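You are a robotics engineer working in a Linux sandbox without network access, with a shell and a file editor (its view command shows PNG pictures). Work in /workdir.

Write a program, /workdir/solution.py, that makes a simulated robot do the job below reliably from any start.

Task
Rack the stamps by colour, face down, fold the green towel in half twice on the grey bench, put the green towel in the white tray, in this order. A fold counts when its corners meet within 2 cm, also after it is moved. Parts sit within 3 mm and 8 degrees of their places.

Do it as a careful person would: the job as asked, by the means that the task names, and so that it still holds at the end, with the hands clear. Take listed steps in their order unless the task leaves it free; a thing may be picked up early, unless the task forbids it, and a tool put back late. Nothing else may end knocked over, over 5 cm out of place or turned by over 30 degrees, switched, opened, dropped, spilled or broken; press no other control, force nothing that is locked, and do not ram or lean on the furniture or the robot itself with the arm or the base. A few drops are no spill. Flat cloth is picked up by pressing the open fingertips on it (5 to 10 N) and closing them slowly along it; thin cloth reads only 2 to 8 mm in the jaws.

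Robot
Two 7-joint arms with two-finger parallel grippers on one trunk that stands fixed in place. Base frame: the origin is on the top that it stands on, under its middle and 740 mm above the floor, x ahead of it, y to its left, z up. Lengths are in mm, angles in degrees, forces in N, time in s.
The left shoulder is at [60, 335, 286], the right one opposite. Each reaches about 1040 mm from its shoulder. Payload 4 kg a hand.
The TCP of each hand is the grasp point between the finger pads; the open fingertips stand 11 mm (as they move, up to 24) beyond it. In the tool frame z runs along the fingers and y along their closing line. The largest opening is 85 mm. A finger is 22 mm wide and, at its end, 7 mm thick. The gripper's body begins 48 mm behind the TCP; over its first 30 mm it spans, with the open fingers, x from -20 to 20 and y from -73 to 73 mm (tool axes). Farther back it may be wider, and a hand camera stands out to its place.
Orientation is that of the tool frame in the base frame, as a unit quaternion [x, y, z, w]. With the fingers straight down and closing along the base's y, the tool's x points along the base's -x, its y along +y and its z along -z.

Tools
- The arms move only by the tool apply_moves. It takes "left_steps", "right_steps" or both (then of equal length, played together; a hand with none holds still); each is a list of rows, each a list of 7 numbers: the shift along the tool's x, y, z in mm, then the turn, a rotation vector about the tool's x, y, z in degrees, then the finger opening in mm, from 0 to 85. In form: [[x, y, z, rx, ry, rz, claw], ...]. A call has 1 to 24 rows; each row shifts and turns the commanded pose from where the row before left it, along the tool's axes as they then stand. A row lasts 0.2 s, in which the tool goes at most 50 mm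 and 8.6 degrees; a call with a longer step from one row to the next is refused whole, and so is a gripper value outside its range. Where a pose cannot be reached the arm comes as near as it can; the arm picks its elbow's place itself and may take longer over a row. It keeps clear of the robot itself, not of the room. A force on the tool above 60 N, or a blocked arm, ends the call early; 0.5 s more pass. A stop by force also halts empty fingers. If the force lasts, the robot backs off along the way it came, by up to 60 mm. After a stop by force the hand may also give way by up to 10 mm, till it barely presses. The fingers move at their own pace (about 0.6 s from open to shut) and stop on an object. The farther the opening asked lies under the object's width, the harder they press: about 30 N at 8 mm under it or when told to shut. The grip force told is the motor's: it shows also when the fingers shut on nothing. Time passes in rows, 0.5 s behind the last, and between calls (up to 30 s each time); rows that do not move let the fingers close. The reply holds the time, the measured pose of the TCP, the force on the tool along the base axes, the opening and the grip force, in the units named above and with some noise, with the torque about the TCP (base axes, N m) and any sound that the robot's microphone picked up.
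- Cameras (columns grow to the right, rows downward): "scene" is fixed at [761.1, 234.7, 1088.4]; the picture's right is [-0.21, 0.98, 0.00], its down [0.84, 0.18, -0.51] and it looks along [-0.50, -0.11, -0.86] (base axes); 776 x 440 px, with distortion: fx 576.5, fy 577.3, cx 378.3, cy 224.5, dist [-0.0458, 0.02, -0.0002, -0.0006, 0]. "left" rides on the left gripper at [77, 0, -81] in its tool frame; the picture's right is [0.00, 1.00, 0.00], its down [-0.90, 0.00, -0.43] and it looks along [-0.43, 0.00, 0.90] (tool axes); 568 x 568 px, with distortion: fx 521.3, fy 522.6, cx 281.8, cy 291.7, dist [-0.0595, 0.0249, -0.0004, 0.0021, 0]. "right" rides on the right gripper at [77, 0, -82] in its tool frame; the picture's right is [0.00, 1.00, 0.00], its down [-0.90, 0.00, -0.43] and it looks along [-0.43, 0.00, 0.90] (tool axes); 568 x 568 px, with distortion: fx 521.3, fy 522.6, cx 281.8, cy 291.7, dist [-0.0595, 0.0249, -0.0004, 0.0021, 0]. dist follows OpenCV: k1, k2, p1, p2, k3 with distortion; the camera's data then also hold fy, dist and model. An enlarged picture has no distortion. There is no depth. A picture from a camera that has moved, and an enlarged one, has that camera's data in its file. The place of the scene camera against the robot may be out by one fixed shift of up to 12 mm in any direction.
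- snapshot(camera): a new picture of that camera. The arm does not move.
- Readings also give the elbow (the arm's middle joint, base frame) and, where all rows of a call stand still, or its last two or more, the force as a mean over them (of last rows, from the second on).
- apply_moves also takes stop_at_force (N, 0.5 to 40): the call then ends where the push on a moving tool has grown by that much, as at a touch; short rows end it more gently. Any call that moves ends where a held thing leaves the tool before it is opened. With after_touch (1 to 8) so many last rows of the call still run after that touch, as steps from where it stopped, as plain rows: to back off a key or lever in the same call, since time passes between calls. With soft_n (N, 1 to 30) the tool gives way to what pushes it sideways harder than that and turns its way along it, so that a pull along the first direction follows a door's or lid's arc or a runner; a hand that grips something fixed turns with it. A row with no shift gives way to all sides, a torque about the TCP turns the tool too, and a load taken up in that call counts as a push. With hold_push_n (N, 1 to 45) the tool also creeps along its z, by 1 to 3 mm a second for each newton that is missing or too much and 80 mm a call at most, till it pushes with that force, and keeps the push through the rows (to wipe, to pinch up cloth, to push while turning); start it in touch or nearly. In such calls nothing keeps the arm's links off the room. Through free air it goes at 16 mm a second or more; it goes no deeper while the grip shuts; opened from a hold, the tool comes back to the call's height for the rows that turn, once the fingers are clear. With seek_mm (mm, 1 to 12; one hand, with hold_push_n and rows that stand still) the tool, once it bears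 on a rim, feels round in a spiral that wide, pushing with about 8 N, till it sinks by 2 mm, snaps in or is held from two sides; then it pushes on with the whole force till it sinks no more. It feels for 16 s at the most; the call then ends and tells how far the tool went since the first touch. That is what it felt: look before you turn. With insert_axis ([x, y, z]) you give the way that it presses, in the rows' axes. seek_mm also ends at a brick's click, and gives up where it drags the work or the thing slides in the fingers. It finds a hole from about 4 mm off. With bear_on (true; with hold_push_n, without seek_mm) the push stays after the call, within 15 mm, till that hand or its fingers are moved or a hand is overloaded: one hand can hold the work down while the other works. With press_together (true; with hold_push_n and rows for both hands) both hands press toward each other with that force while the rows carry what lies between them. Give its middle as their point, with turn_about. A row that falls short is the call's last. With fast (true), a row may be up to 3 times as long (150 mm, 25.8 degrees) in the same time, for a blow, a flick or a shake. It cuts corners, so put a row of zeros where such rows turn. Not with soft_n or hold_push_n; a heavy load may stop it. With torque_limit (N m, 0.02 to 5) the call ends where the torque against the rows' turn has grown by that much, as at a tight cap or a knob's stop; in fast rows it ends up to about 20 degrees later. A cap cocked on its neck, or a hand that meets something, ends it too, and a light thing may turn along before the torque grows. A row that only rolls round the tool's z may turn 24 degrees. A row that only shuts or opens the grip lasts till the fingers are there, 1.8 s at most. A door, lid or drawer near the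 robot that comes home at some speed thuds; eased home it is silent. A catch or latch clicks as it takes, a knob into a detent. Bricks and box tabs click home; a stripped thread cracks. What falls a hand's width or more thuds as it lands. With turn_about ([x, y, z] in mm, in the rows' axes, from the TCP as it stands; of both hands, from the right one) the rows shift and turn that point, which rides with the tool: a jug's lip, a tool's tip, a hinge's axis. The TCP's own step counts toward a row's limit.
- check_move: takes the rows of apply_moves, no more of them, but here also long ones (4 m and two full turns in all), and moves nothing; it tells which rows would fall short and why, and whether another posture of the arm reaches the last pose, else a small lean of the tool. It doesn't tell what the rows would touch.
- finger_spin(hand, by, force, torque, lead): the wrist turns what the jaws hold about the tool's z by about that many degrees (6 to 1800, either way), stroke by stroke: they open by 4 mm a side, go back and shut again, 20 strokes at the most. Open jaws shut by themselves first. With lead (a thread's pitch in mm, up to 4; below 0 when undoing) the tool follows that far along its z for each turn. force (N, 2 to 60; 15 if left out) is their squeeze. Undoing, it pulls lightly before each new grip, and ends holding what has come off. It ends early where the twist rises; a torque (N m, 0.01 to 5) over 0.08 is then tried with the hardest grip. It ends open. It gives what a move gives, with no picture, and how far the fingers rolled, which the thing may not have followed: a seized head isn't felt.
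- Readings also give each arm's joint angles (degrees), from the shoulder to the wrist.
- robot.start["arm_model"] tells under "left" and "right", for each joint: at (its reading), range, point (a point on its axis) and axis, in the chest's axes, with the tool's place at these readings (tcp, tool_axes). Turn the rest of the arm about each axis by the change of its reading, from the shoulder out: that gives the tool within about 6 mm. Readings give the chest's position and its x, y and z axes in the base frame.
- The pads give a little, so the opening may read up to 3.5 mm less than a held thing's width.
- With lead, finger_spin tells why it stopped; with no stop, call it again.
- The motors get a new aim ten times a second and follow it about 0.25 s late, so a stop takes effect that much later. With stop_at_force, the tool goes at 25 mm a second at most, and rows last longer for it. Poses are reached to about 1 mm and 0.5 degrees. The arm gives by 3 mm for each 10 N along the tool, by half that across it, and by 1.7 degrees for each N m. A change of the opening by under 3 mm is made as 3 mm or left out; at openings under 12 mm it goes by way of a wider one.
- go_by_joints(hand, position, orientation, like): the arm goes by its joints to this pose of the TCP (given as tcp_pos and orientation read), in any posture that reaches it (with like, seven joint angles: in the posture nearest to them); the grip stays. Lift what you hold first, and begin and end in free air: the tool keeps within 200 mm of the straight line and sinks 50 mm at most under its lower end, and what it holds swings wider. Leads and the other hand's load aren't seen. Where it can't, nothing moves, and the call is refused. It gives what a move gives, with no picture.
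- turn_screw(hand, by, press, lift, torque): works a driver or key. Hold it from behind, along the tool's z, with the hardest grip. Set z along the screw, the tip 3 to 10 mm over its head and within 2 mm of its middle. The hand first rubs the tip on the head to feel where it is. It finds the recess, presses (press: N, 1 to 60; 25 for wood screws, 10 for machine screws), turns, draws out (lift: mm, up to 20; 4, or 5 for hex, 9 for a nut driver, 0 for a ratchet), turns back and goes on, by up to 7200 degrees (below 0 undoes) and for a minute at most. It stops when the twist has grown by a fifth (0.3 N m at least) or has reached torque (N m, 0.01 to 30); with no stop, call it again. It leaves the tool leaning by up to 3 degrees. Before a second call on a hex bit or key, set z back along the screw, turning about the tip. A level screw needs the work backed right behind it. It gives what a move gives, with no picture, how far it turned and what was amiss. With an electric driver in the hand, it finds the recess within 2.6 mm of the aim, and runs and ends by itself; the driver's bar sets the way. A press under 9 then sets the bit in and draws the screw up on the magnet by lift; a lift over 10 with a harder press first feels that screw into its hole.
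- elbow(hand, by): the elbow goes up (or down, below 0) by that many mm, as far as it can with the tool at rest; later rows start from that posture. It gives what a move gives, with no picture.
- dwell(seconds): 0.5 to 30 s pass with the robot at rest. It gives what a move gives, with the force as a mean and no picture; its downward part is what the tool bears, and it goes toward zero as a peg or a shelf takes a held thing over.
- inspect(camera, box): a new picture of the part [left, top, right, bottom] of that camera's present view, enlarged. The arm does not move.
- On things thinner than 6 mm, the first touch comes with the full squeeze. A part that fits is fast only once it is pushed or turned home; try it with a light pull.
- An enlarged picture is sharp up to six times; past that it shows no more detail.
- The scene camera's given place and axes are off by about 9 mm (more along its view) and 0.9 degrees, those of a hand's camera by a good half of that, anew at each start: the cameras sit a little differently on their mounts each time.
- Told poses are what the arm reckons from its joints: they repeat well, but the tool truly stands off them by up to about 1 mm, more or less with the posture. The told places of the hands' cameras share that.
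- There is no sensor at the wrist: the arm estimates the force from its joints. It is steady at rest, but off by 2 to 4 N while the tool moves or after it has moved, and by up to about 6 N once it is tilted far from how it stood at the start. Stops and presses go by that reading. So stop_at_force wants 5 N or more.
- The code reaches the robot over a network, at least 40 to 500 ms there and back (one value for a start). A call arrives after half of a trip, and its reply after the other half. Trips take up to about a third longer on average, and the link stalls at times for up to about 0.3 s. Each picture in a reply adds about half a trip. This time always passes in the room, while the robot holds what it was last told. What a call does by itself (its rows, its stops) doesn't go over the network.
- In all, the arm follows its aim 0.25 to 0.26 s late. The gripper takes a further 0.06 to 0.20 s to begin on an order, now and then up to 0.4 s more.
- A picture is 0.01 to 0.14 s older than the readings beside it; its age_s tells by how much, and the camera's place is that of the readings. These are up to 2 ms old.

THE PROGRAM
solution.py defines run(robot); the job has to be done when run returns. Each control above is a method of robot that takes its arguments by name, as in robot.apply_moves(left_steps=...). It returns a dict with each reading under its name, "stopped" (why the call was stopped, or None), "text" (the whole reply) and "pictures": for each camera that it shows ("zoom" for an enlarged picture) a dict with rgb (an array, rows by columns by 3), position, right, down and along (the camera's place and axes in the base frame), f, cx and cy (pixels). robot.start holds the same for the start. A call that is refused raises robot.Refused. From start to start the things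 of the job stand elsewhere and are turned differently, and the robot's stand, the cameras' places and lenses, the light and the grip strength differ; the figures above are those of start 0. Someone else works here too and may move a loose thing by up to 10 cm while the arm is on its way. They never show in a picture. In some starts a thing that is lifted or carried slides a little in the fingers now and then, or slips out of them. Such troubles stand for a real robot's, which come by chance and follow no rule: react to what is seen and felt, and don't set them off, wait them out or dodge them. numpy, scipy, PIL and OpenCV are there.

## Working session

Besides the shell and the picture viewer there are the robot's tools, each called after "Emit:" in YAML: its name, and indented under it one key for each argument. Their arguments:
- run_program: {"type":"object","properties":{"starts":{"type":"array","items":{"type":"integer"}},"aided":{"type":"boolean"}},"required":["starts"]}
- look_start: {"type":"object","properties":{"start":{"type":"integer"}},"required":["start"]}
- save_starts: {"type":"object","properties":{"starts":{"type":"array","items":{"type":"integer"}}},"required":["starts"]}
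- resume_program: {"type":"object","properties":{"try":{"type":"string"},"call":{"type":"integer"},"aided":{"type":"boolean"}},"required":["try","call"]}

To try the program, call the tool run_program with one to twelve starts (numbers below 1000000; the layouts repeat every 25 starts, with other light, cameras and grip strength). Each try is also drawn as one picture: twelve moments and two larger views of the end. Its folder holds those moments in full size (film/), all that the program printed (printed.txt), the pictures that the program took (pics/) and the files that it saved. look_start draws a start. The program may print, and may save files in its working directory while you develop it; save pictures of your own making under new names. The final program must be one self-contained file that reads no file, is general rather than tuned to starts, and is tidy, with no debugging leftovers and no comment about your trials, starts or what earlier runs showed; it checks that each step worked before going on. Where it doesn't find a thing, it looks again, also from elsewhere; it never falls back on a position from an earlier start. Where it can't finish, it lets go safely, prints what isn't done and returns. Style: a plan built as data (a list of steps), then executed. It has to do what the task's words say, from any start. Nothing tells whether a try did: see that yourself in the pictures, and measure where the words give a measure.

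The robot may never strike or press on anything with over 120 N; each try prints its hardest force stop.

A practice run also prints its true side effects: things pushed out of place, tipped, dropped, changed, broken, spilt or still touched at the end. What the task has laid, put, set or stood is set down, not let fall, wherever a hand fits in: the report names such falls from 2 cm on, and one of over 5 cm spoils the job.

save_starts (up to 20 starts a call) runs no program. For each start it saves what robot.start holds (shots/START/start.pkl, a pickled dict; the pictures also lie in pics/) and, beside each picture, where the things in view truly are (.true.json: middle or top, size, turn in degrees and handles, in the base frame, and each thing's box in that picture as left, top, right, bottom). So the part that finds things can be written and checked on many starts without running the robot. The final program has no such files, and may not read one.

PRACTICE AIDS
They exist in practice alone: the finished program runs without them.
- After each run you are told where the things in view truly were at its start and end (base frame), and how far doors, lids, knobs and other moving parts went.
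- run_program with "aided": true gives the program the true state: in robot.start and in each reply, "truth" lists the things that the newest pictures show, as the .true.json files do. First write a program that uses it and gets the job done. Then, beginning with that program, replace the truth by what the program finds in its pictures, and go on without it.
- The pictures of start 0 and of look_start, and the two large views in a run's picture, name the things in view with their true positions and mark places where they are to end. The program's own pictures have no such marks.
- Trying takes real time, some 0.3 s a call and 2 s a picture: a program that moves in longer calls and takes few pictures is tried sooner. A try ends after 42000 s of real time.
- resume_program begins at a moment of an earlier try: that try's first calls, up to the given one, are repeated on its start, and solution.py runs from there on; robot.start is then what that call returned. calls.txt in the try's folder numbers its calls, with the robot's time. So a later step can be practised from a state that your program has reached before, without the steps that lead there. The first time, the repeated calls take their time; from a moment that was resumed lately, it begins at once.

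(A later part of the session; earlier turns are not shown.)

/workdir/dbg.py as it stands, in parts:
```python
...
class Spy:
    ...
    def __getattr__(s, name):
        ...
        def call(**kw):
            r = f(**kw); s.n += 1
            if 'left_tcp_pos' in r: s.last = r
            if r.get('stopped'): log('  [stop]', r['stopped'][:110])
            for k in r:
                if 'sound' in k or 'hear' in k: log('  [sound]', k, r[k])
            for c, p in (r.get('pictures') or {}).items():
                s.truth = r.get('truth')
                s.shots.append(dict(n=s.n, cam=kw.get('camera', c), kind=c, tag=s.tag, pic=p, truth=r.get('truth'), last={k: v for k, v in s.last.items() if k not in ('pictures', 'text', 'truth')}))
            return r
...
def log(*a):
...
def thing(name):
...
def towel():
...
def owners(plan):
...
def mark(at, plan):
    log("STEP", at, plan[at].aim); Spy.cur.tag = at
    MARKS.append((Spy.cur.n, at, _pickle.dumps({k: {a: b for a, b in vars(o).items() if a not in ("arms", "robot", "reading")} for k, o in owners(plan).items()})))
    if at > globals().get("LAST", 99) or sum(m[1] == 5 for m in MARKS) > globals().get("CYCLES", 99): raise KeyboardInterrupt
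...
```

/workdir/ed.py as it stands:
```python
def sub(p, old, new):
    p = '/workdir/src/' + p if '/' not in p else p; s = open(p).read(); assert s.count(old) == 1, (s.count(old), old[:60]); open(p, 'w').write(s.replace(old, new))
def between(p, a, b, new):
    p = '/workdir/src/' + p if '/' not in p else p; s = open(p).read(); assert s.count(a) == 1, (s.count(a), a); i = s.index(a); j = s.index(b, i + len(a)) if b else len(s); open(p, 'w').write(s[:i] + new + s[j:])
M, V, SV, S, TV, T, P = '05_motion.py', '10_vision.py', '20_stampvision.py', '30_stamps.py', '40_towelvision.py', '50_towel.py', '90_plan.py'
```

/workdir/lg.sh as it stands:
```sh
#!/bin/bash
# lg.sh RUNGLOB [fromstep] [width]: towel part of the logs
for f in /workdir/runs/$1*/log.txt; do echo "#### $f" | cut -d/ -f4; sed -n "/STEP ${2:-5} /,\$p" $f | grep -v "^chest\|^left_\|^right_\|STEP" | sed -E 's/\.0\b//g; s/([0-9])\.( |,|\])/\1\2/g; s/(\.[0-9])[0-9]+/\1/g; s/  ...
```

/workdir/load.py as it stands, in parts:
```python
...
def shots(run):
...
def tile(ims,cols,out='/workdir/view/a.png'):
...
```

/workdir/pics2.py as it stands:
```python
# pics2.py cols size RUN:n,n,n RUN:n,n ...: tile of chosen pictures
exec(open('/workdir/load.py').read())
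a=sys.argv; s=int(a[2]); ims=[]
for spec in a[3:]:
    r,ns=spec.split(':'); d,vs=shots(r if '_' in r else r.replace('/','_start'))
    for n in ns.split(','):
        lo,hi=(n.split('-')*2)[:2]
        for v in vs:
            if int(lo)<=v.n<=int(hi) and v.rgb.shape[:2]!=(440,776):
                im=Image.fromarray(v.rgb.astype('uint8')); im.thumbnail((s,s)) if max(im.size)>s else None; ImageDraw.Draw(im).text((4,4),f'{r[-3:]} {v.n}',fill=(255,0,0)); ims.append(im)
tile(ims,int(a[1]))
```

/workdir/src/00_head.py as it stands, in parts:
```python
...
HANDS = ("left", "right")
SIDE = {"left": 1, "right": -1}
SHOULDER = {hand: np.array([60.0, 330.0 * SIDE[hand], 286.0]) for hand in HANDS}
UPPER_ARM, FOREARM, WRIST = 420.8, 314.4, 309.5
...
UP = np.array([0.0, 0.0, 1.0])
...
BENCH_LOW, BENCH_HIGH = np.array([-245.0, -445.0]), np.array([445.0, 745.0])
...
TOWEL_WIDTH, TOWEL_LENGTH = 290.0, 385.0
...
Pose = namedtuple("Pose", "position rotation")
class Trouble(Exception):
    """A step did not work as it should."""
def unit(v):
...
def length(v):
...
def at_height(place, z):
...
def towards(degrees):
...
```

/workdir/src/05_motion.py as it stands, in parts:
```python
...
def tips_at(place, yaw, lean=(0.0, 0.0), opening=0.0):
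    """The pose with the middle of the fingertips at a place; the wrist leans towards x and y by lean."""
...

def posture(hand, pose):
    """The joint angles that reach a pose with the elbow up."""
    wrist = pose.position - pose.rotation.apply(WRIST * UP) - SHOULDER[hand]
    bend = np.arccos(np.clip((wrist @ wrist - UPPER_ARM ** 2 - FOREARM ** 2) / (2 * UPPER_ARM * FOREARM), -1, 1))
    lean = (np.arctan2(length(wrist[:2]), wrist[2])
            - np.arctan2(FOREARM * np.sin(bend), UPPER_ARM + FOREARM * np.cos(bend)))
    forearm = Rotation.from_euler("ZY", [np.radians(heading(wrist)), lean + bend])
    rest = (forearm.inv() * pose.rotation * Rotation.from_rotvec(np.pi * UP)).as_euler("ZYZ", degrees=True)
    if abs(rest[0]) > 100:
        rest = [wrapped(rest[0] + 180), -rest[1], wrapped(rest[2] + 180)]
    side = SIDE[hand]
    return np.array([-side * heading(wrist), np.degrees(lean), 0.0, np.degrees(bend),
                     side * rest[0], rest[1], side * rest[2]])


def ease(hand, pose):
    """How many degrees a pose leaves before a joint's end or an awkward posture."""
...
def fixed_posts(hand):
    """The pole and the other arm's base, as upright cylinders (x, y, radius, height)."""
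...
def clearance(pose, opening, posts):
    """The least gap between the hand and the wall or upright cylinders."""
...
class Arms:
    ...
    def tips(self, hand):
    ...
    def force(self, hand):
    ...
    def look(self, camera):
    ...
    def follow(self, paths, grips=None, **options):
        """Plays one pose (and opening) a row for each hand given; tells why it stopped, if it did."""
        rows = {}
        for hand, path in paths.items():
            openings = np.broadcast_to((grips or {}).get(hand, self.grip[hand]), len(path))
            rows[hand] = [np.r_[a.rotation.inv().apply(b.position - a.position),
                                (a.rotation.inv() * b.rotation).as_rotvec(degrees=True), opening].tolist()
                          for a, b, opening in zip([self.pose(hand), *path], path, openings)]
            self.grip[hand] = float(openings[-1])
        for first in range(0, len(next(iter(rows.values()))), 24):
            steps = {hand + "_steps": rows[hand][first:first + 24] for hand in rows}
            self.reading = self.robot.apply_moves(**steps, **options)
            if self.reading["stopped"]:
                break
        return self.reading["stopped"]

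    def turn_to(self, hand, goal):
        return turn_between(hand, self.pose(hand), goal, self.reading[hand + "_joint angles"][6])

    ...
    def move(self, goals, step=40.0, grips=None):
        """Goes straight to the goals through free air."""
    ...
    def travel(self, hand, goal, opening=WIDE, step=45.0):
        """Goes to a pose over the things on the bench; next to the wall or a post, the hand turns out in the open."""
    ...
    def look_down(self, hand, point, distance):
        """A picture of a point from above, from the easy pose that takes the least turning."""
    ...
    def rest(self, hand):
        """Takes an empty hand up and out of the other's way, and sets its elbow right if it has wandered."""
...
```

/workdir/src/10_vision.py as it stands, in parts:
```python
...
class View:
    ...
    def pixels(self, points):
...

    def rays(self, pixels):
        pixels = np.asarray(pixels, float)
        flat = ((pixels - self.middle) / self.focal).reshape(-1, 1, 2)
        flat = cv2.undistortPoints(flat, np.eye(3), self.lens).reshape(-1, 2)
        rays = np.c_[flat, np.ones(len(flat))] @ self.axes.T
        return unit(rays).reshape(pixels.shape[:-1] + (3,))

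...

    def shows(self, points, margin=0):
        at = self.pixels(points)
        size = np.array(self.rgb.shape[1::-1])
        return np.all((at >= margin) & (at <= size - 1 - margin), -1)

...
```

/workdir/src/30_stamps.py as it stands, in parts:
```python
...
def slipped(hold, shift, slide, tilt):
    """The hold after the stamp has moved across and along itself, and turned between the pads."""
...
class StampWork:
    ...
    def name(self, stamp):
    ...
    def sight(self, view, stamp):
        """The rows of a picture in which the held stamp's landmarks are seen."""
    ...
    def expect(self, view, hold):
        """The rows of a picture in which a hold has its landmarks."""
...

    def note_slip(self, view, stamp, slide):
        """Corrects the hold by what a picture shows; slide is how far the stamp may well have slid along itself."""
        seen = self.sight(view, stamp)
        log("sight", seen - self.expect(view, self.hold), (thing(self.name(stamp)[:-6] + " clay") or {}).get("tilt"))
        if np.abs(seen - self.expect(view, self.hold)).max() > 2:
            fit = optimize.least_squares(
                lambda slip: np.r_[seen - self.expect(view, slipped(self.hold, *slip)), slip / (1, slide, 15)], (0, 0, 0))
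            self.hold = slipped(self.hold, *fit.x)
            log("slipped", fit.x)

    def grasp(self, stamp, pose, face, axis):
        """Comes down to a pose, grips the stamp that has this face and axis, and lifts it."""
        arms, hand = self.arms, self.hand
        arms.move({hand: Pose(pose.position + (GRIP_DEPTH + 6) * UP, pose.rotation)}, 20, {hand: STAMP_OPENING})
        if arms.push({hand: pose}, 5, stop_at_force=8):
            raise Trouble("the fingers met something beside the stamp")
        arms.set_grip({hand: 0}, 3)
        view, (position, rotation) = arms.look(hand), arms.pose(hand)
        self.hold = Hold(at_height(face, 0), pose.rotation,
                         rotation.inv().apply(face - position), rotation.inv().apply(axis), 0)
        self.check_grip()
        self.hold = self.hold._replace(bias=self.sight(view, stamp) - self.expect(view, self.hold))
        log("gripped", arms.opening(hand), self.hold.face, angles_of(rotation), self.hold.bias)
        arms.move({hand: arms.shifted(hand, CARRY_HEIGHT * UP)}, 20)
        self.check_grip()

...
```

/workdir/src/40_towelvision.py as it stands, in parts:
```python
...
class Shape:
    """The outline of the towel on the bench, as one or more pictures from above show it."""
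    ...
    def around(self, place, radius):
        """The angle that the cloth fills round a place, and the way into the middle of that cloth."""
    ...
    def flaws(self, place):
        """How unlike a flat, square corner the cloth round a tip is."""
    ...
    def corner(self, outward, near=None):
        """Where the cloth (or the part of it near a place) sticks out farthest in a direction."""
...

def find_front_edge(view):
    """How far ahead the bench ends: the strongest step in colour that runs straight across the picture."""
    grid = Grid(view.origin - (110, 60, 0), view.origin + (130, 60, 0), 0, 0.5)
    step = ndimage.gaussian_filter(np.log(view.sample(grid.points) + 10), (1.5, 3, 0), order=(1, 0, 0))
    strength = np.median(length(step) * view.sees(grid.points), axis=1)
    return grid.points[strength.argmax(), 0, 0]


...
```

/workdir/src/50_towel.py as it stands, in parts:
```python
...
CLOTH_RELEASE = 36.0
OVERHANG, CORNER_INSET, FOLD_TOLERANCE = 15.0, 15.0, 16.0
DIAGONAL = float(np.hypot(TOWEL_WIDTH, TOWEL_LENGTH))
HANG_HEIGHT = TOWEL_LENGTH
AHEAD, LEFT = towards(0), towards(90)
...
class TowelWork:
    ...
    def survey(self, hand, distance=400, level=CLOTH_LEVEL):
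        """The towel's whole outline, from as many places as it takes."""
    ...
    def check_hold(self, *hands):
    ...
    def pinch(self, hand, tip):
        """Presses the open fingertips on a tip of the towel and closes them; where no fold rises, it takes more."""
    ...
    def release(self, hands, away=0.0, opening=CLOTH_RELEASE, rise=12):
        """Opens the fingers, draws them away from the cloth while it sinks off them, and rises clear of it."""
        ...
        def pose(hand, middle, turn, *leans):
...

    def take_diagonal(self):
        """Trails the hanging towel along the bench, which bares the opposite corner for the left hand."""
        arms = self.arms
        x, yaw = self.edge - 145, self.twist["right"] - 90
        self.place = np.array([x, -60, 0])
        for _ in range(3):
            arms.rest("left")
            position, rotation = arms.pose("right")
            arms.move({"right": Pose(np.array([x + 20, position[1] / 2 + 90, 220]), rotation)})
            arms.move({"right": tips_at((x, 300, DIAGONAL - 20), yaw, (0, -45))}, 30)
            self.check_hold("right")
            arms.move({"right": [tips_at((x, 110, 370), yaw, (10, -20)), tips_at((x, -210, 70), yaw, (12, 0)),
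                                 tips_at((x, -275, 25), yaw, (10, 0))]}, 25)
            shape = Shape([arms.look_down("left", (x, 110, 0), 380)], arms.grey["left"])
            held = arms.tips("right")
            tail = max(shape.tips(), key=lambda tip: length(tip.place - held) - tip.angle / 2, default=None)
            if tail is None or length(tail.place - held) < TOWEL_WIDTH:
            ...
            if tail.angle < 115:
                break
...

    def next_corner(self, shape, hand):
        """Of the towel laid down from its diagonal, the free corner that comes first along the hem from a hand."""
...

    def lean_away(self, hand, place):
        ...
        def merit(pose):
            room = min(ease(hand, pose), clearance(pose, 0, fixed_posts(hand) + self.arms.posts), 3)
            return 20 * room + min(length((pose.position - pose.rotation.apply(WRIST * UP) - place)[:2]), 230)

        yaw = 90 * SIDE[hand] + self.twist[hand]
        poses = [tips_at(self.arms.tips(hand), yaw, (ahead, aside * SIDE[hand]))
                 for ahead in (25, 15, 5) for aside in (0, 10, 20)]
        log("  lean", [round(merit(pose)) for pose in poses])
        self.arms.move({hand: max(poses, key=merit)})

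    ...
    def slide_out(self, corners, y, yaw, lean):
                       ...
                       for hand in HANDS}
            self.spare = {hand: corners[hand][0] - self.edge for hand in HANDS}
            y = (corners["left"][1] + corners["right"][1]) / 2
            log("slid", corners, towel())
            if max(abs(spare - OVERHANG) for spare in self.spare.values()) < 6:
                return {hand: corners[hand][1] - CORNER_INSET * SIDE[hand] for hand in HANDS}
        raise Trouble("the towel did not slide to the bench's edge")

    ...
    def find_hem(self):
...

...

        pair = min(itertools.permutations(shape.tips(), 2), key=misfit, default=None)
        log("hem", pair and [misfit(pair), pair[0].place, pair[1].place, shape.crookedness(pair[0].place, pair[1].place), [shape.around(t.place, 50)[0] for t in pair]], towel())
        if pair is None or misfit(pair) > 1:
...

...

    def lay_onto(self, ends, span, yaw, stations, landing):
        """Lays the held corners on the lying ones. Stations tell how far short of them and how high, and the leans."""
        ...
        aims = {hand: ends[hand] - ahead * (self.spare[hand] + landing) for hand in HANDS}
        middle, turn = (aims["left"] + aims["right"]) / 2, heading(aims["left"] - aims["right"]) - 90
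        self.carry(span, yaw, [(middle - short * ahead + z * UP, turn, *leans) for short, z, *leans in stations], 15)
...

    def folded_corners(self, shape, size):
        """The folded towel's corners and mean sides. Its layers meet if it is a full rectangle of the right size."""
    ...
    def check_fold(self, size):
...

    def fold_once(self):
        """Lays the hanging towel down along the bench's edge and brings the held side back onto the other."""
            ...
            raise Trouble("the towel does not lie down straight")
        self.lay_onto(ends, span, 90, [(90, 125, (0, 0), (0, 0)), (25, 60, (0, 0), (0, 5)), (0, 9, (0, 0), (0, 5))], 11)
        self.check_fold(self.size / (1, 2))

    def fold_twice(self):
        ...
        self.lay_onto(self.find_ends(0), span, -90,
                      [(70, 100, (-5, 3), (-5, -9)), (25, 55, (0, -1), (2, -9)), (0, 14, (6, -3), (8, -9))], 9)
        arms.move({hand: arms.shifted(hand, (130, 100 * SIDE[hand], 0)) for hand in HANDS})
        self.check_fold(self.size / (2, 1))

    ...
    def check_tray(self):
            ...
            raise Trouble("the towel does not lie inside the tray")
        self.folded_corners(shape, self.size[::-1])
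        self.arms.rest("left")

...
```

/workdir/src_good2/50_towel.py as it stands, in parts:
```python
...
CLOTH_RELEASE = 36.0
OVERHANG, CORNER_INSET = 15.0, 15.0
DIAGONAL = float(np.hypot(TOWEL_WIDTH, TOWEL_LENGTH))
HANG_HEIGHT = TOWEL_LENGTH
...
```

```bash
cd /workdir && python3 - <<'EOF'
import glob,re,numpy as np
for f in sorted(glob.glob('runs/040*/log.txt')):
    t=open(f).read(); e=re.search(r'\] edge (.*)',t)
    if not e: continue
    num=lambda s:[float(x) for x in re.findall(r'-?\d+\.?\d*',s)]
    edge=np.mean(num(e.group(1))); out=[]
    for l in t.split('\n'):
        if 'STEP 9' in l or 'STEP 11' in l or 'STEP 12' in l: out.append('|')
        if '] slid' in l: a=num(l.split('slid')[1]); out.append(f"{a[0]-edge:.0f},{a[3]-edge:.0f}")
    print(f[14:17],round(edge,1),*out)
EOF
python3 pics2.py 4 380 040/124:319,374,436,488 040/134:326,415,559,611 040/125:457,591,655 040/132:$(grep -m1 "top left" runs/040_start132/log.txt | sed -E 's/^\[([0-9]+).*/\1/')
```

```text
124 450.8 | 17,12 | 15,15 | |
125 449.7 | 10,11 | 12,13 |
127 449.3 | 11,12 | 14,11 | 11,13
128 449.4 | 9,14 | 11,13 | 21,14
129 448.5 | 11,13 | 12,14 | 12,13
132 450.5 | 12,13 | 17,14 | 14,12
134 450.6 | | 7,15 3,15 1,16 8,14 | |
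137 449.3 | 12,12 | 14,15 | 18,12
140 451.3 | 9,10 | 14,13 | 13,12
144 449.6 | 11,13 | 15,14 | 15,14
147 448.7 | 12,12 | 13,12 | 12,11
```

View /workdir/view/a.png

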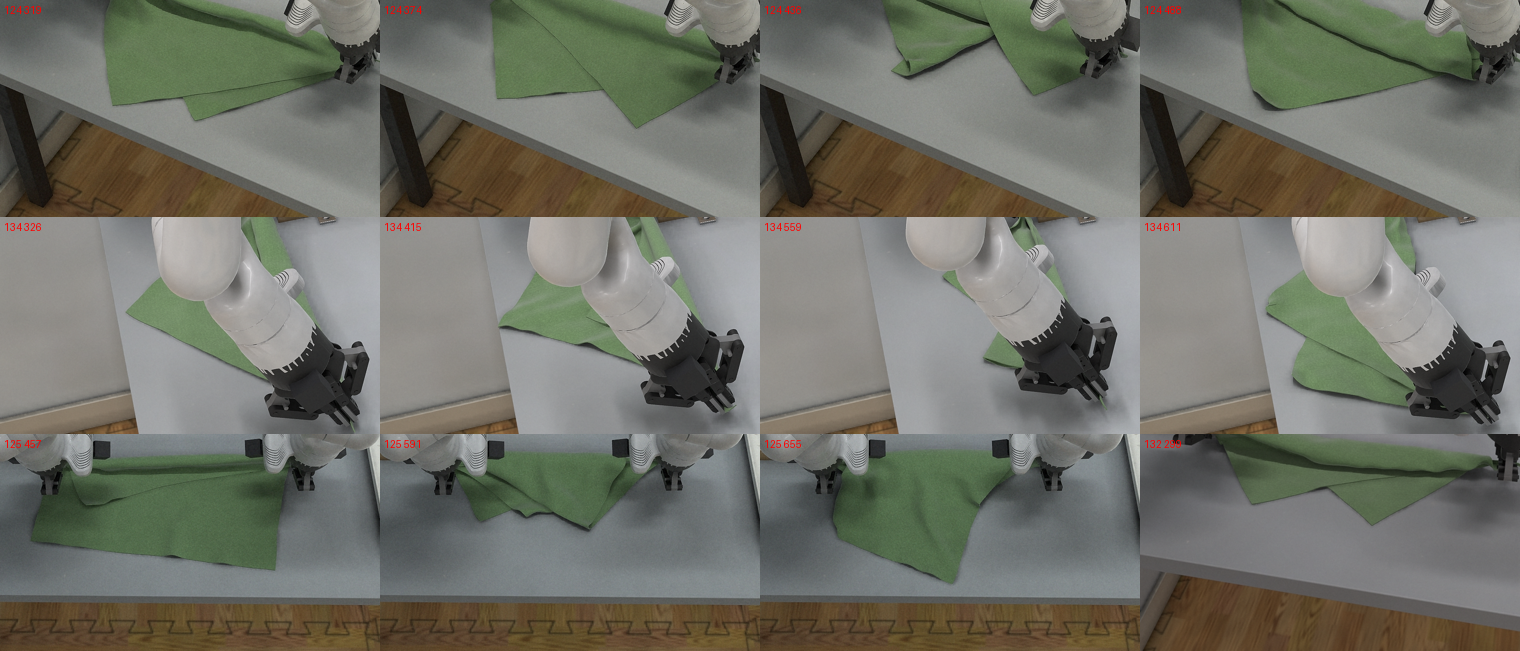

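```bash
cd /workdir && python3 - <<'EOF'
exec(open('ed.py').read())
# ---- elbow guard
between(M, "        for first in range(0, len(next(iter(rows.values()))), 24):", "    def turn_to(", '''        by_wall = not options and any(wrist_of(pose)[1] < BENCH_LOW[1] + 345 for pose in paths.get("right", ()))
        batch = 6 if by_wall else 24
        for first in range(0, len(next(iter(rows.values()))), batch):
            if "right" in rows and self.reading["right_elbow"][1] < BENCH_LOW[1] + 110:
                self.reading = self.robot.elbow(hand="right", by=150)
                log("elbow off wall", self.reading["right_elbow"])
            steps = {hand + "_steps": rows[hand][first:first + batch] for hand in rows}
            self.reading = self.robot.apply_moves(**steps, **options)
            if self.reading["stopped"]:
                break
        return self.reading["stopped"]

''')
sub(M, '''        """Plays one pose (and opening) a row for each hand given; tells why it stopped, if it did."""
''', '''        """Plays one pose (and opening) a row for each hand given; tells why it stopped, if it did.

        Beside the wall the calls are short, and the right elbow is brought back whenever it drifts out."""
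''')
sub(M, '''def posture(hand, pose):''', '''def wrist_of(pose):
    return pose.position - pose.rotation.apply(WRIST * UP)


def posture(hand, pose):''')
sub(M, "    wrist = pose.position - pose.rotation.apply(WRIST * UP) - SHOULDER[hand]", "    wrist = wrist_of(pose) - SHOULDER[hand]")
between(V, "    def rays(self, pixels):", "    def shows(", "")
# ---- towel
between(T, "    def take_diagonal(self):", "    def next_corner(", '''    def trail(self):
        """Hangs the towel from the right hand and trails it along the bench; gives the tip that comes last."""
        arms = self.arms
        x, yaw = self.edge - 145, self.twist["right"] - 90
        self.place = np.array([x, -40, 0])
        position, rotation = arms.pose("right")
        arms.move({"right": Pose(np.array([x + 20, position[1] / 2 + 90, 220]), rotation)})
        arms.move({"right": tips_at((x, 300, DIAGONAL - 20), yaw, (0, -45))}, 30)
        self.check_hold("right")
        arms.move({"right": [tips_at((x, 110, 370), yaw, (10, -20)), tips_at((x, -210, 70), yaw, (12, 5)),
                             tips_at((x, -275, 25), yaw, (10, 8))]}, 25)
        shape, held = Shape([arms.look_down("left", (x, 90, 0), 380)], arms.grey["left"]), arms.tips("right")
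        tail = max(shape.tips(), key=lambda tip: length(tip.place - held) - tip.angle / 2, default=None)
        if tail is None:
            raise Trouble("the towel does not trail out")
        log("kite", tail.place, length(tail.place - held), tail.angle, shape.flaws(tail.place), towel())
        return tail

    def take_diagonal(self):
        """The left hand takes the trailing corner. If that is not the opposite one, the right hand changes to it."""
        for _ in range(5):
            tail = self.trail()
            if length(tail.place - self.arms.tips("right")) > TOWEL_LENGTH - 5:
                return self.pinch("left", tail)
            self.release(["right"], -15 * LEFT)
            self.arms.rest("left")
            self.pinch("right", tail)
        raise Trouble("the towel does not hang open")

''')
between(T, "            room = min(ease(hand, pose), clearance(pose, 0, fixed_posts(hand) + self.arms.posts), 3)", '        log("  lean"', '''            room = min(ease(hand, pose), clearance(pose, 0, fixed_posts(hand) + self.arms.posts), 3)
            return 20 * room + min(length((wrist_of(pose) - place)[:2]), 210)

        yaw = 90 * SIDE[hand] + self.twist[hand]
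        poses = [tips_at(self.arms.tips(hand), yaw, (ahead, aside)) for ahead in (25, 15, 5) for aside in (0, 10, 20)]
''')
sub(T, '''        pair = min(itertools.permutations(shape.tips(), 2), key=misfit, default=None)
''', '''        facing = [tip for tip in shape.tips() if tip.inward @ AHEAD < 0]
        pair = min(itertools.permutations(facing, 2), key=misfit, default=None)
''')
sub(T, '''            self.spare = {hand: corners[hand][0] - self.edge for hand in HANDS}
''', '')
sub(T, '''            if max(abs(spare - OVERHANG) for spare in self.spare.values()) < 6:
''', '''            if all(5 < corner[0] - self.edge < OVERHANG + 7 for corner in corners.values()):
                self.spare = {hand: max(corners[hand][0] - self.edge, OVERHANG - 5) for hand in HANDS}
''')
between(T, "    def folded_corners(self, shape, size):", "    def fold_once", '''    def check_fold(self, crease, size):
        """Makes sure of a fold whose crease faces a direction, and notes the front corners."""
        self.arms.rest("left")
        shape = self.survey("right", 150 + size[0])
        log("fold", towel())
        if not shape.is_folded(crease, size):
            raise Trouble("the towel's corners do not meet")
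        self.front = {hand: shape.corner(AHEAD + SIDE[hand] * LEFT) for hand in HANDS}
        self.layers *= 2

''')
sub(T, "self.check_fold(self.size / (1, 2))", "self.check_fold(-LEFT, self.size / (1, 2))")
sub(T, "self.check_fold(self.size / (2, 1))", "self.check_fold(AHEAD, self.size[::-1] / 2)")
sub(T, "        self.folded_corners(shape, self.size[::-1])\n", '''        log("fold", towel())
        if not shape.is_folded(towards(turn + 90), self.size[::-1] / 2):
            raise Trouble("the towel's corners no longer meet")
''')
sub(T, "OVERHANG, CORNER_INSET, FOLD_TOLERANCE = 15.0, 15.0, 16.0\n", "OVERHANG, CORNER_INSET = 15.0, 15.0\n")
sub(TV, '''

def find_front_edge(view):''', '''
    def is_folded(self, crease, size):
        """Whether the layers meet: then they fill a rectangle of a size, along and across the crease."""
        aside = np.cross(UP, crease)
        corners = np.array([[self.corner(end * crease + side * aside) for side in (1, -1)] for end in (1, -1)])
        width, depths = length(corners[1, 0] - corners[1, 1]), length(corners[0] - corners[1])
        log("fold is", width - size[0], depths - size[1], round(100 * self.area / size.prod()))
        return abs(width - size[0]) < 16 and np.abs(depths - size[1]).max() < 12 and self.area > 0.93 * size.prod()


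def find_front_edge(view):''')
# ---- stamps
between(S, "    def note_slip(self", "    def grasp(self", '''    def note_slip(self, view, stamp, slide):
        """Corrects the hold by what a picture shows; slide is how far the stamp may well have slid along itself."""
        seen = self.sight(view, stamp)
        change = np.abs(seen - self.expect(view, self.hold))
        credible = (np.abs(self.hold.bias) < 15) & (change < 45)
        log("sight", seen - self.expect(view, self.hold), (thing(self.name(stamp)[:-6] + " clay") or {}).get("tilt"))

        def misfit(slip):
            return np.r_[credible * (seen - self.expect(view, slipped(self.hold, *slip))), slip / (1, slide, sway)]

        sway = 15 if credible.all() else 2
        if (credible * change).max() > 2:
            log("slipped", optimize.least_squares(misfit, np.zeros(3)).x)
            self.hold = slipped(self.hold, *optimize.least_squares(misfit, np.zeros(3)).x)

''')
s=open('dbg.py').read().replace('("arms", "robot", "reading")','("arms", "robot", "reading", "hold")').replace("            if r.get('stopped'):","            if 'right_elbow' in r and r['right_elbow'][1] < -345 and name != 'dwell': log('  [wall]', r['right_elbow'], r['right_tcp_pos'])\n            if r.get('stopped'):")
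open('dbg.py','w').write(s)
EOF
grep -n "rays\|on_level" src/*.py dbg.py | head; python3 - <<'EOF'
exec(open('/workdir/load.py').read())
import re
for f in sorted(glob.glob('/workdir/runs/040*')+glob.glob('/workdir/runs/039_start110')):
    t=open(f+'/log.txt').read()
    if '] fold' not in t: continue
    d,V=shots(f.split('/')[-1]); size=None
    for l in t.split('\n'):
        if '] hem' in l and 'None' not in l:
            a=[float(x) for x in re.findall(r'-?\d+\.?\d*',l.split('hem')[1])]; n=int(l[1:].split()[0]); v=[v for v in V if v.n<=n and v.tag==9 and v.n>n-14]
            sh=Shape(v,d['grey']['right']); c=[sh.corner(-sh.around(p,30)[1],p) for p in (np.array(a[1:4]),np.array(a[4:7]))]
            size=np.array([1,385/290])*length(c[0]-c[1])
        if '] fold' in l:
            n=int(l[1:].split()[0]); v=next(v for v in V if v.n==n); vs=[w for w in V if n-8<w.n<=n and w.cam==v.cam and w.tag==v.tag and w.last[w.cam+'_grip_width']>60][-1 if v.tag==13 else 0:]
            sh=Shape(vs,d['grey'][v.cam],8 if v.tag==13 else 2); o=np.array(v.truth['green towel']['own_corners']); D=length(o[:,None]-o)
            print(f[-3:],v.tag,size.round(),'true',D[D<100].max().round(),end=' '); 
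            sh.is_folded(*{10:(-LEFT,size/(1,2)),11:(AHEAD,size[::-1]/2),13:(LEFT,size[::-1]/2)}[v.tag]) or print("   REJECT")
EOF
```

```text
src/10_vision.py:42:        eye, rays = (self.origin - pose.position) @ axes, (points - self.origin) @ axes
src/10_vision.py:43:        passing = eye + rays * ((tip_reach(opening) - eye[2]) / np.maximum(rays[..., 2:], 1e-3))
src/40_towelvision.py:74:        """How far the outline strays from a straight hem between two points, which has the cloth behind it."""
110 10 [295. 391.] true 10.0 fold is -0.5516029856091222 [-2.1  1.3] 103
110 11 [295. 391.] true 23.0 fold is 0.8197727375175532 [0.88 1.87] 109
124 10 [295. 392.] true 10.0 fold is 4.739041611317759 [-1.59 -4.91] 102
124 11 [295. 392.] true 17.0 fold is 1.6648359773037953 [4.88 2.89] 105
125 10 [294. 390.] true 8.0 fold is -3.773599717415152 [-1.64 -0.47] 102
125 11 [294. 390.] true 16.0 fold is -2.295520575382625 [2.8  7.69] 109
127 10 [295. 391.] true 9.0 fold is -3.6216266313325605 [ 1.8  -4.17] 102
127 11 [295. 391.] true 16.0 fold is 2.175015543727312 [4.83 1.27] 106
127 13 [295. 391.] true 15.0 fold is 1.7170213765433004 [ 4.4  -4.54] 103
128 10 [295. 391.] true 5.0 fold is -2.7407534755561187 [ 1.95 -0.56] 102
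128 11 [295. 391.] true 17.0 fold is 2.889395368788513 [3.01 1.81] 107
128 13 [295. 391.] true 16.0 fold is 1.785170268387077 [7.35 0.36] 105
129 10 [296. 393.] true 8.0 fold is 3.742138072067064 [-0.88 -2.36] 103
129 11 [296. 393.] true 10.0 fold is 3.5463821900604273 [4.52 1.08] 106
129 13 [296. 393.] true 11.0 fold is 2.8215200436281407 [ 3.84 -5.45] 103
132 10 [296. 394.] true 9.0 fold is 0.708599660437983 [-5.24 -2.21] 101
132 11 [296. 394.] true 13.0 fold is -2.628006286204709 [5.07 0.96] 105
132 13 [296. 394.] true 13.0 fold is -2.467611290993858 [ 2.82 -4.07] 101
137 10 [293. 388.] true 8.0 fold is -0.7886908310846934 [-1.54 -0.55] 103
137 11 [293. 388.] true 15.0 fold is 3.3849311996268625 [1.35 5.3 ] 108
137 13 [293. 388.] true 16.0 fold is 3.9086829407461323 [5.83 0.85] 105
140 10 [296. 393.] true 7.0 fold is 0.2723480788911843 [-1.68 -0.03] 102
140 11 [296. 393.] true 17.0 fold is 2.2889838532682916 [ 8.12 -1.08] 105
140 13 [296. 393.] true 14.0 fold is 0.6749930706649536 [ 2.57 -5.03] 102
144 10 [297. 394.] true 7.0 fold is -3.369856066675027 [-0.06 -2.64] 101
144 11 [297. 394.] true 10.0 fold is 0.657682651791248 [2.22 0.93] 104
144 13 [297. 394.] true 11.0 fold is 0.7780515107653514 [ 0.83 -3.93] 100
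147 10 [290. 385.] true 11.0 fold is 2.388568487977409 [8.13 0.36] 106
147 11 [290. 385.] true 22.0 fold is 4.249203285758995 [7.15 5.54] 110
147 13 [290. 385.] true 22.0 fold is 4.561462071103847 [6.11 1.04] 107
```

```bash
cd /workdir && cat > layers.py <<'EOF'
import glob,re,sys,json,numpy as np
np.set_printoptions(precision=1,suppress=True,linewidth=220)
R=[]
for f in sorted(sum((glob.glob(f'/workdir/runs/{p}*/log.txt') for p in sys.argv[1:]),[])):
    st={}; step=None
    for l in open(f):
        m=re.search(r'STEP (\d+)',l)
        if m: step=int(m.group(1))
        m=re.search(r'\] (fold|in tray) .*T(\[\[.*\]\])',l)
        if m: st[min(step,12)]=np.array(json.loads(m.group(2)),float)
        m=re.search(r'\] ends .*T(\[\[.*\]\])',l)
        if m and step==10: E=np.array(json.loads(m.group(1)),float)
    if 11 not in st: continue
    lo=[i for i in range(4) if E[i,2]<60]; hi=[i for i in range(4) if i not in lo]
    o=[min(lo,key=lambda i:E[i,0]),min(hi,key=lambda i:E[i,0]),max(hi,key=lambda i:E[i,0]),max(lo,key=lambda i:E[i,0])]
    a,b=st[10][o],st[11][o]; c=st.get(12,st[11]*np.nan)[o]; c=np.c_[c[:,1],-c[:,0],c[:,2]]
    sp=lambda p:np.linalg.norm(p[:,None]-p,axis=2).max()
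    r=np.r_[a[1]-a[0],a[2]-a[3],(b[1:]-b[0]).ravel(),(c[1:]-c[0]).ravel(),sp(b),sp(c)]; R.append(r)
    fmt=lambda r:' | '.join(' '.join(f'{v:3.0f}' for v in r[k:k+3]) for k in range(0,26,3))
    print(f[14:17],f[23:-8].rjust(3),fmt(r))
print('        f1 back     | f1 front    | f2 L2       | L3          | L4          | tray L2     | L3          | L4')
print('mean   ',fmt(np.nanmean(R,0))); print('sd     ',fmt(np.nanstd(R,0)))
EOF
python3 layers.py 039 040; ./lg.sh 040_start147 9 200 | grep "slid\|ends\|hem"; grep "STEP 1[0-3]" runs/040_start147/log.txt | cut -c1-40; ls runs/040_start147/pics | tail -44 | grep png | paste -sd' '
```

```text
039 100  -4  -7  -2 |   1   3   2 |  -3  -7   0 |  -6  -3   8 |   2  -5   6 |  -7  -6   0 |  -8  -3   7 |   1  -7   8 |  10  11
039 105   2   0  12 |   5   1   1 |   0   1   3 |  -9  -2  11 |   0   0   9 |  -3   1   5 |  -9  -3   9 |   2   0   7 |  14  13
039 106   0  -5   2 |   2  -3   3 |   1  -4   2 | -11  -6   5 |  -3  -2   9 |  -2  -3   1 | -10  -6   2 |  -4  -5   9 |  13  12
039 108  -5  -1   1 |   0   3   2 |  -3  -1   1 |  -5  -3   2 |   3  -5   7 |  -4  -2   2 |  -5  -4   3 |   4  -4   7 |  10  10
039 110   4   2  -1 |   6  -8   1 |   4   2   0 | -17  -5  -6 |  -3   3   6 |   0   0   2 | -13  -8   1 |   0   0   5 |  23  16
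039 114  -3  -3   0 |   4   1   2 |  -2  -2   1 |  -6  -1   2 |   3   2  12 |  -4  -3   1 |  -7  -4   2 |   1  -3  11 |  14  12
039 121  -2  -2   0 |   2   3   2 |  -1  -1   2 |  -7  -3   4 |  -4  -5   5 |  -2  -1   2 |  -7  -5   3 |  -4  -8   4 |   9  10
040 124  -7  -6   4 |  -7   0   2 |  -7  -4   3 |  -8  -7  12 |  -8  -6  14 | nan nan nan | nan nan nan | nan nan nan |  17 nan
040 125  -1  -6   2 |   3  -6   5 |  -1  -5   2 | -14  -7   4 |  -8  -3  13 | nan nan nan | nan nan nan | nan nan nan |  16 nan
040 127  -4  -7   5 |  -4   8   2 |  -3  -7   2 | -11  -5   5 |  -9 -10   8 |  -3  -7   1 |  -9  -7   7 |  -6 -12   7 |  16  15
040 128  -2   3   1 |  -2   5   1 |  -3   3   2 | -15  -2   8 |  -7  -4   8 |  -4   2   2 | -13  -3   8 |  -6  -4   9 |  17  16
040 129  -6  -5   0 |  -3   0   2 |  -5  -6   0 |  -3  -4   3 |  -1  -3   9 |  -6  -5   0 |  -7  -4   2 |  -3  -6   9 |  10  11
040 132   0  -4   8 |   7  -2   0 |   3  -1   3 |  -7  -5   3 |   5   0   6 |  -1  -2   5 |  -7  -5   6 |   5   0   6 |  13  13
040 137  -2  -3   1 |   1   0   8 |   1  -1   2 |  -7  -3   5 |  -1  -5  14 |  -1  -1   2 |  -6  -4   6 |   1  -7  14 |  15  16
040 140  -2  -1   1 |   3  -4   5 |   0   1   2 |  -6  -3   5 |  10  -2  12 |  -5  -1   2 | -10  -5   2 |   1  -5  10 |  17  14
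040 144  -6  -4  -1 |  -2   5   1 |   1  -1   2 |  -5  -4   2 |  -3  -7   6 |  -2  -1   1 |  -7  -4   2 |  -5  -8   5 |  10  11
040 147  -2   3   1 |  -4   8   6 |  -4   1   1 | -17  -4   2 | -11 -10  16 |  -4   0   1 | -14  -6   3 |  -9 -13  15 |  22  22
        f1 back     | f1 front    | f2 L2       | L3          | L4          | tray L2     | L3          | L4
mean     -2  -3   2 |   1   1   3 |  -1  -2   2 |  -9  -4   4 |  -2  -4   9 |  -3  -2   2 |  -9  -5   4 |  -1  -5   8 |  15  13
sd        3   3   3 |   4   4   2 |   3   3   1 |   4   2   4 |   5   4   3 |   2   2   1 |   3   1   3 |   4   4   3 |   4   3
345 hem [(0.4), ([407, -58, 0]), ([389, 230, 0]), np.int64(5), [103.6, 94.0]] T[[273,-85,6],[297,184,10],[392,229,1],[407,-60,2]]
354 slid {'left': ([460.8, 173.6, 0 ]), 'right': ([460.9, -113.6, 0 ])} T[[329,-130,6],[367,137,11],[463,176,-3],[463,-112,0]]
365 ends {'left': ([440.9, 130.6, 0 ]), 'right': ([150.8 , 129.4, 0 ])} 290.1 T[[152,129,2],[443,130,1],[444,18,147],[158,20,146]]
383 slid {'left': ([461.8, 134.6, 0 ]), 'right': ([461.0, -54.5, 0 ])} T[[172,138,5],[463,129,-7],[462,137,7],[170,140,6]]
391 ends {'left': ([172.4, 138.0, 0 ]), 'right': ([167.1, -54.8, 0 ])} 192.9 T[[178,138,5],[265,126,117],[264,133,115],[176,140,5]]
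410 slid {'left': ([460.6, 133.9, 0 ]), 'right': ([459.5, -53.0, 0 ])} T[[327,139,1],[318,129,16],[311,135,3],[324,140,2]]
[357 577.5s 872] STEP 10 fold the towel 
[374 614.4s 976] STEP 11 fold the towel 
[401 667.6s 1097] STEP 12 put the towel 
[433 738.6s 1281] STEP 13 check the towe
381_zoom.png 388_right.png 396_left.png 398_right.png 407_left.png 409_right.png 419_right.png 427_left.png 429_right.png 435_left.png 437_right.png 448_right.png 455_left.png 457_right.png 461_scene.png 464_left.png 471_zoom.png 474_zoom.png 476_zoom.png 483_scene.png 487_left.png 491_left.png
```

```bash
cd /workdir; python3 - <<'EOF'
exec(open('/workdir/load.py').read())
ims=[]
for st in (147,137,140,125,124,128):
    d,V=shots(f'040_start{st}')
    for tag,cam in ((11,'right'),(13,'left')):
        vs=[v for v in V if v.tag==tag and v.cam==cam]
        if not vs: continue
        v=vs[-1]; o=np.array(v.truth['green towel']['own_corners']); u=v.pixels(o.mean(0)).astype(int)
        im=Image.fromarray(v.rgb.astype('uint8')).crop((u[0]-90,u[1]-90,u[0]+90,u[1]+90)).resize((300,300),Image.BICUBIC); ImageDraw.Draw(im).text((3,3),f'{st} {tag}',fill='red'); ims.append(im)
tile(ims,5)
EOF
```

```text
(no output)
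```

View /workdir/view/a.png

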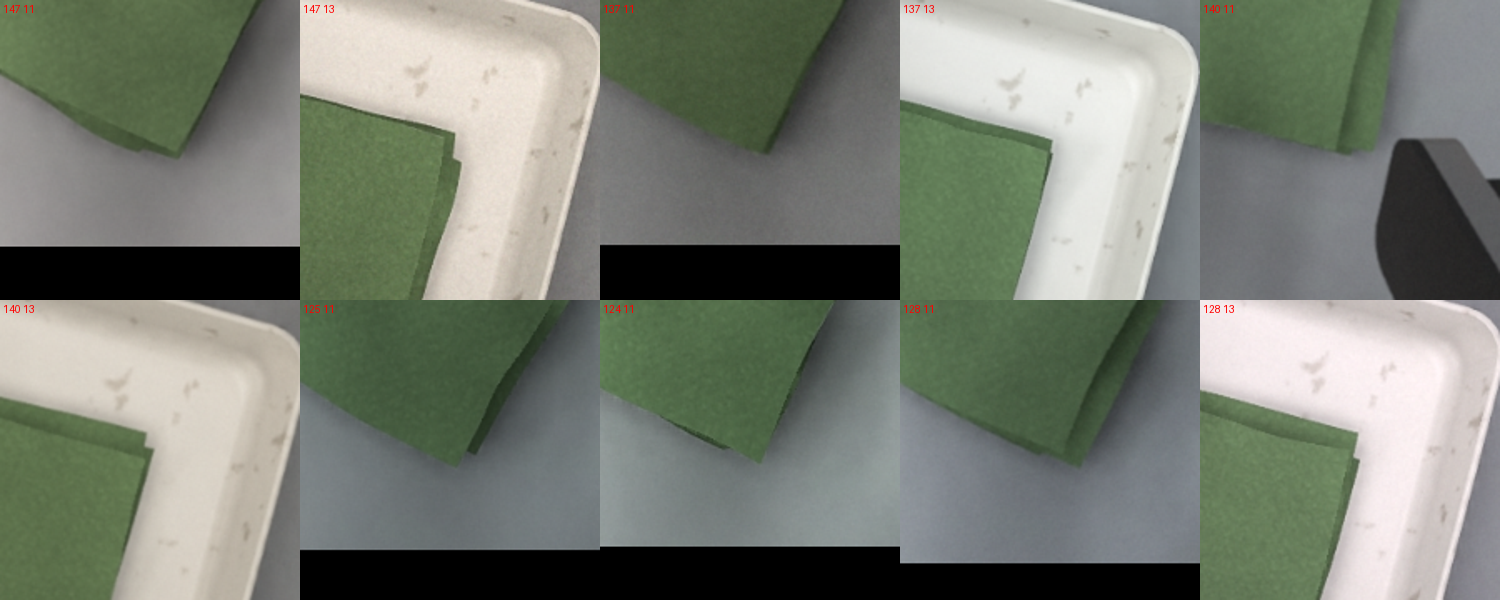

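```bash
cd /workdir && python3 - <<'EOF'
exec(open('ed.py').read())
between(T, "    def lay_onto(self", "        middle, turn = (aims", '''    def lay_onto(self, ends, span, yaw, stations, drift):
        """Lays the held corners on the lying ones, allowing for their drift as they slip off the fingers.

        Stations tell how far short of the aim and how high the hands are, and their leans."""
        ahead = np.cross(UP, unit(ends["left"] - ends["right"]))
        aims = {hand: ends[hand] - ahead * self.spare[hand] - at_height(drift, 0) for hand in HANDS}
''')
sub(T, "        self.lay_onto(ends, span, 90, [(90, 125, (0, 0), (0, 0)), (25, 60, (0, 0), (0, 5)), (0, 9, (0, 0), (0, 5))], 11)\n",
 "        self.lay_onto(ends, span, 90, [(90, 125, 0), (25, 60, (0, 0), (0, 5)), (0, 9, (0, 0), (0, 5))], (1, 10))\n")
sub(T, "(0, 14, (6, -3), (8, -9))], 9)", "(0, 14, (6, -3), (8, -9))], (-13, -3))")
EOF
cat resume.py; cat > x1.py <<'EOF'
LAST = 0
def prepare(robot, arms, plan):
    tw = owners(plan)["TowelWork"]
    shape = tw.survey("right", 300); log("before", towel())
    c = shape.corner(LEFT - AHEAD) + 14 * (AHEAD - LEFT)
    arms.rest("right")
    arms.travel("left", tips_at(c + 110 * UP, -90, (6, -3), 8), 8)
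    arms.move({"left": [tips_at(c + z * UP, -90, (6, -3), 8) for z in (30, 20, 11)]}, 20)
    arms.follow({"left": [arms.pose("left")] * 10}, hold_push_n=8)
    log(arms.tips("left"), arms.force("left"))
    arms.move({"left": tips_at(c + 110 * UP, -90, (6, -3), 8)}, 20)
    arms.look("left"); log("after", towel())
    robot.dwell(seconds=5); arms.look("left"); log("later", towel())
EOF
X="x1.py" python3 resume.py 040_start147 12
```

```text
# resume.py RUN STEP [k]: builds solution.py to go on from the k-th (default first) beginning of STEP in RUN
import sys,pickle,subprocess
d=pickle.load(open(f'/workdir/runs/{sys.argv[1]}/shots.pkl','rb')); m=[x for x in d['marks'] if x[1]==int(sys.argv[2])][int(sys.argv[3]) if len(sys.argv)>3 else 0]
open('/workdir/_state.py','w').write(f'RESUME = {m!r}\n'); import os; subprocess.run(['/workdir/mk.sh','_state.py '+os.environ.get('X','')+' exp.py']); print('call',m[0])
call 401
```

Emit:
resume_program:
  try: "040_start147"
  call: 401
  aided: true

```text
start 147: the program ran to its end; ended at 700 s after 17 calls; force stops 0; side effects: none; picture: runs/041_start147/film.png
truly, at the start (base frame, mm): red clay stamp middle [392.0, -22.0, 25.0], turned -122.0 degrees; orange clay stamp middle [311.0, -103.0, 25.0], turned 100.0 degrees; yellow clay stamp middle [399.0, -126.0, 25.0], turned -128.0 degrees; green clay stamp middle [267.0, -31.0, 25.0], turned -154.0 degrees; blue clay stamp middle [230.0, -119.0, 25.0], turned 37.0 degrees; purple clay stamp middle [333.0, -192.0, 25.0], turned 126.0 degrees; pink clay stamp middle [383.0, -203.0, 25.0], turned -155.0 degrees; white clay stamp middle [386.0, -246.0, 25.0], turned -172.0 degrees; black clay stamp middle [366.0, 53.0, 25.0], turned 178.0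 degrees; green towel middle [169.0, 193.0, 20.0], its own corners [[220.0, 310.0, 2.0], [157.0, 240.0, 1.0], [21.0, 177.0, 1.0], [184.0, 107.0, 1.0]], 25% lying open; towel tray top [250.0, 510.0, 4.0], turned 90.0 degrees; white tray middle [250.0, 510.0, 15.0], turned 90.0 degrees
truly, at the end (base frame, mm): red clay stamp middle [96.0, -214.0, 33.0], turned 178.0 degrees; orange clay stamp middle [96.0, -170.0, 33.0], turned 115.0 degrees; yellow clay stamp middle [96.0, -127.0, 33.0], turned -128.0 degrees; green clay stamp middle [140.0, -213.0, 33.0], turned -49.0 degrees; blue clay stamp middle [140.0, -170.0, 33.0], turned 37.0 degrees; purple clay stamp middle [140.0, -126.0, 33.0], turned 111.0 degrees; pink clay stamp middle [185.0, -214.0, 33.0], turned -140.0 degrees; white clay stamp middle [184.0, -170.0, 33.0], turned -171.0 degrees; black clay stamp middle [184.0, -125.0, 33.0], turned 178.0 degrees; green towel middle [237.0, 44.0, 5.0], its own corners [[177.0, 138.0, 1.0], [165.0, 128.0, 15.0], [160.0, 134.0, 4.0], [173.0, 139.0, 2.0]], 26% lying open; grey bench top [100.0, 150.0, 0.0], turned 90.0 degrees; towel tray top [250.0, 510.0, 4.0], turned 90.0 degrees; white tray middle [250.0, 510.0, 15.0], turned 90.0 degrees
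```

```bash
cd /workdir && cat runs/041*/log.txt | cut -c1-200
```

```text
[405 671.5s 4] before T[[177,138,1],[166,128,17],[160,134,3],[173,139,2]]
[412 689.5s 28] [173.01 120.28   5.72] [0.5 2.1 6.9]
[415 692.5s 33] after T[[177,138,1],[165,128,15],[160,134,4],[173,139,2]]
[418 699.4s 38] later T[[177,138,1],[165,128,15],[160,134,4],[173,139,2]]
[418 699.4s 38] STEP 12 put the towel in the tray
[418 699.4s 38] CUT
```

```bash
cd /workdir; grep "STEP\|TROUBLE" runs/039_start122/log.txt | head -12 | cut -c1-120; python3 - <<'EOF'
exec(open('/workdir/load.py').read())
ims=[]
d,V=shots('039_start122'); seen=set()
for v in V:
    t=v.truth.get('purple clay stamp')
    if t and t.get('tilt',0)>60 and v.cam=='left':
        c=np.array(t['centre']); k=tuple((v.origin/40).round())
        if k in seen or not v.shows(c,60): continue
        seen.add(k); u=v.pixels(c).astype(int)
        if not ims: print(t)
        im=Image.fromarray(v.rgb.astype('uint8')).crop((u[0]-90,u[1]-90,u[0]+90,u[1]+90)).resize((300,300),Image.BICUBIC); ImageDraw.Draw(im).text((3,3),f'{v.n}',fill='red'); ims.append(im)
v=V[2]; ims=ims[:3]+[Image.fromarray(w.rgb.astype('uint8')).resize((300,300),Image.LANCZOS) for w in V if w.tag==1][2:4]
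tile(ims,5)
EOF
```

```text
[0 0.0s 0] STEP 0 find the rack
[23 39.4s 41] STEP 1 rack the stamps by colour, face down
[255 369.9s 476] TROUBLE rack the stamps by colour, face down the purple stamp does not go into its hole
[260 382.9s 489] STEP 1 rack the stamps by colour, face down
[408 632.2s 730] STEP 2 check the rack
[417 645.8s 743] TROUBLE check the rack not in the rack: purple stamp
[418 648.4s 744] STEP 1 rack the stamps by colour, face down
[455 720.6s 823] STEP 2 check the rack
[464 737.0s 840] TROUBLE check the rack not in the rack: purple stamp
[465 739.3s 842] STEP 1 rack the stamps by colour, face down
[503 811.2s 927] STEP 2 check the rack
[512 827.6s 941] TROUBLE check the rack not in the rack: purple stamp
{'name': 'purple clay stamp', 'centre': [341.0, -198.0, 11.0], 'size': [22.0, 22.0, 50.0], 'yaw': 46.0, 'tilt': 90, 'foot_top_z': [-2.0, 24.0]}
```

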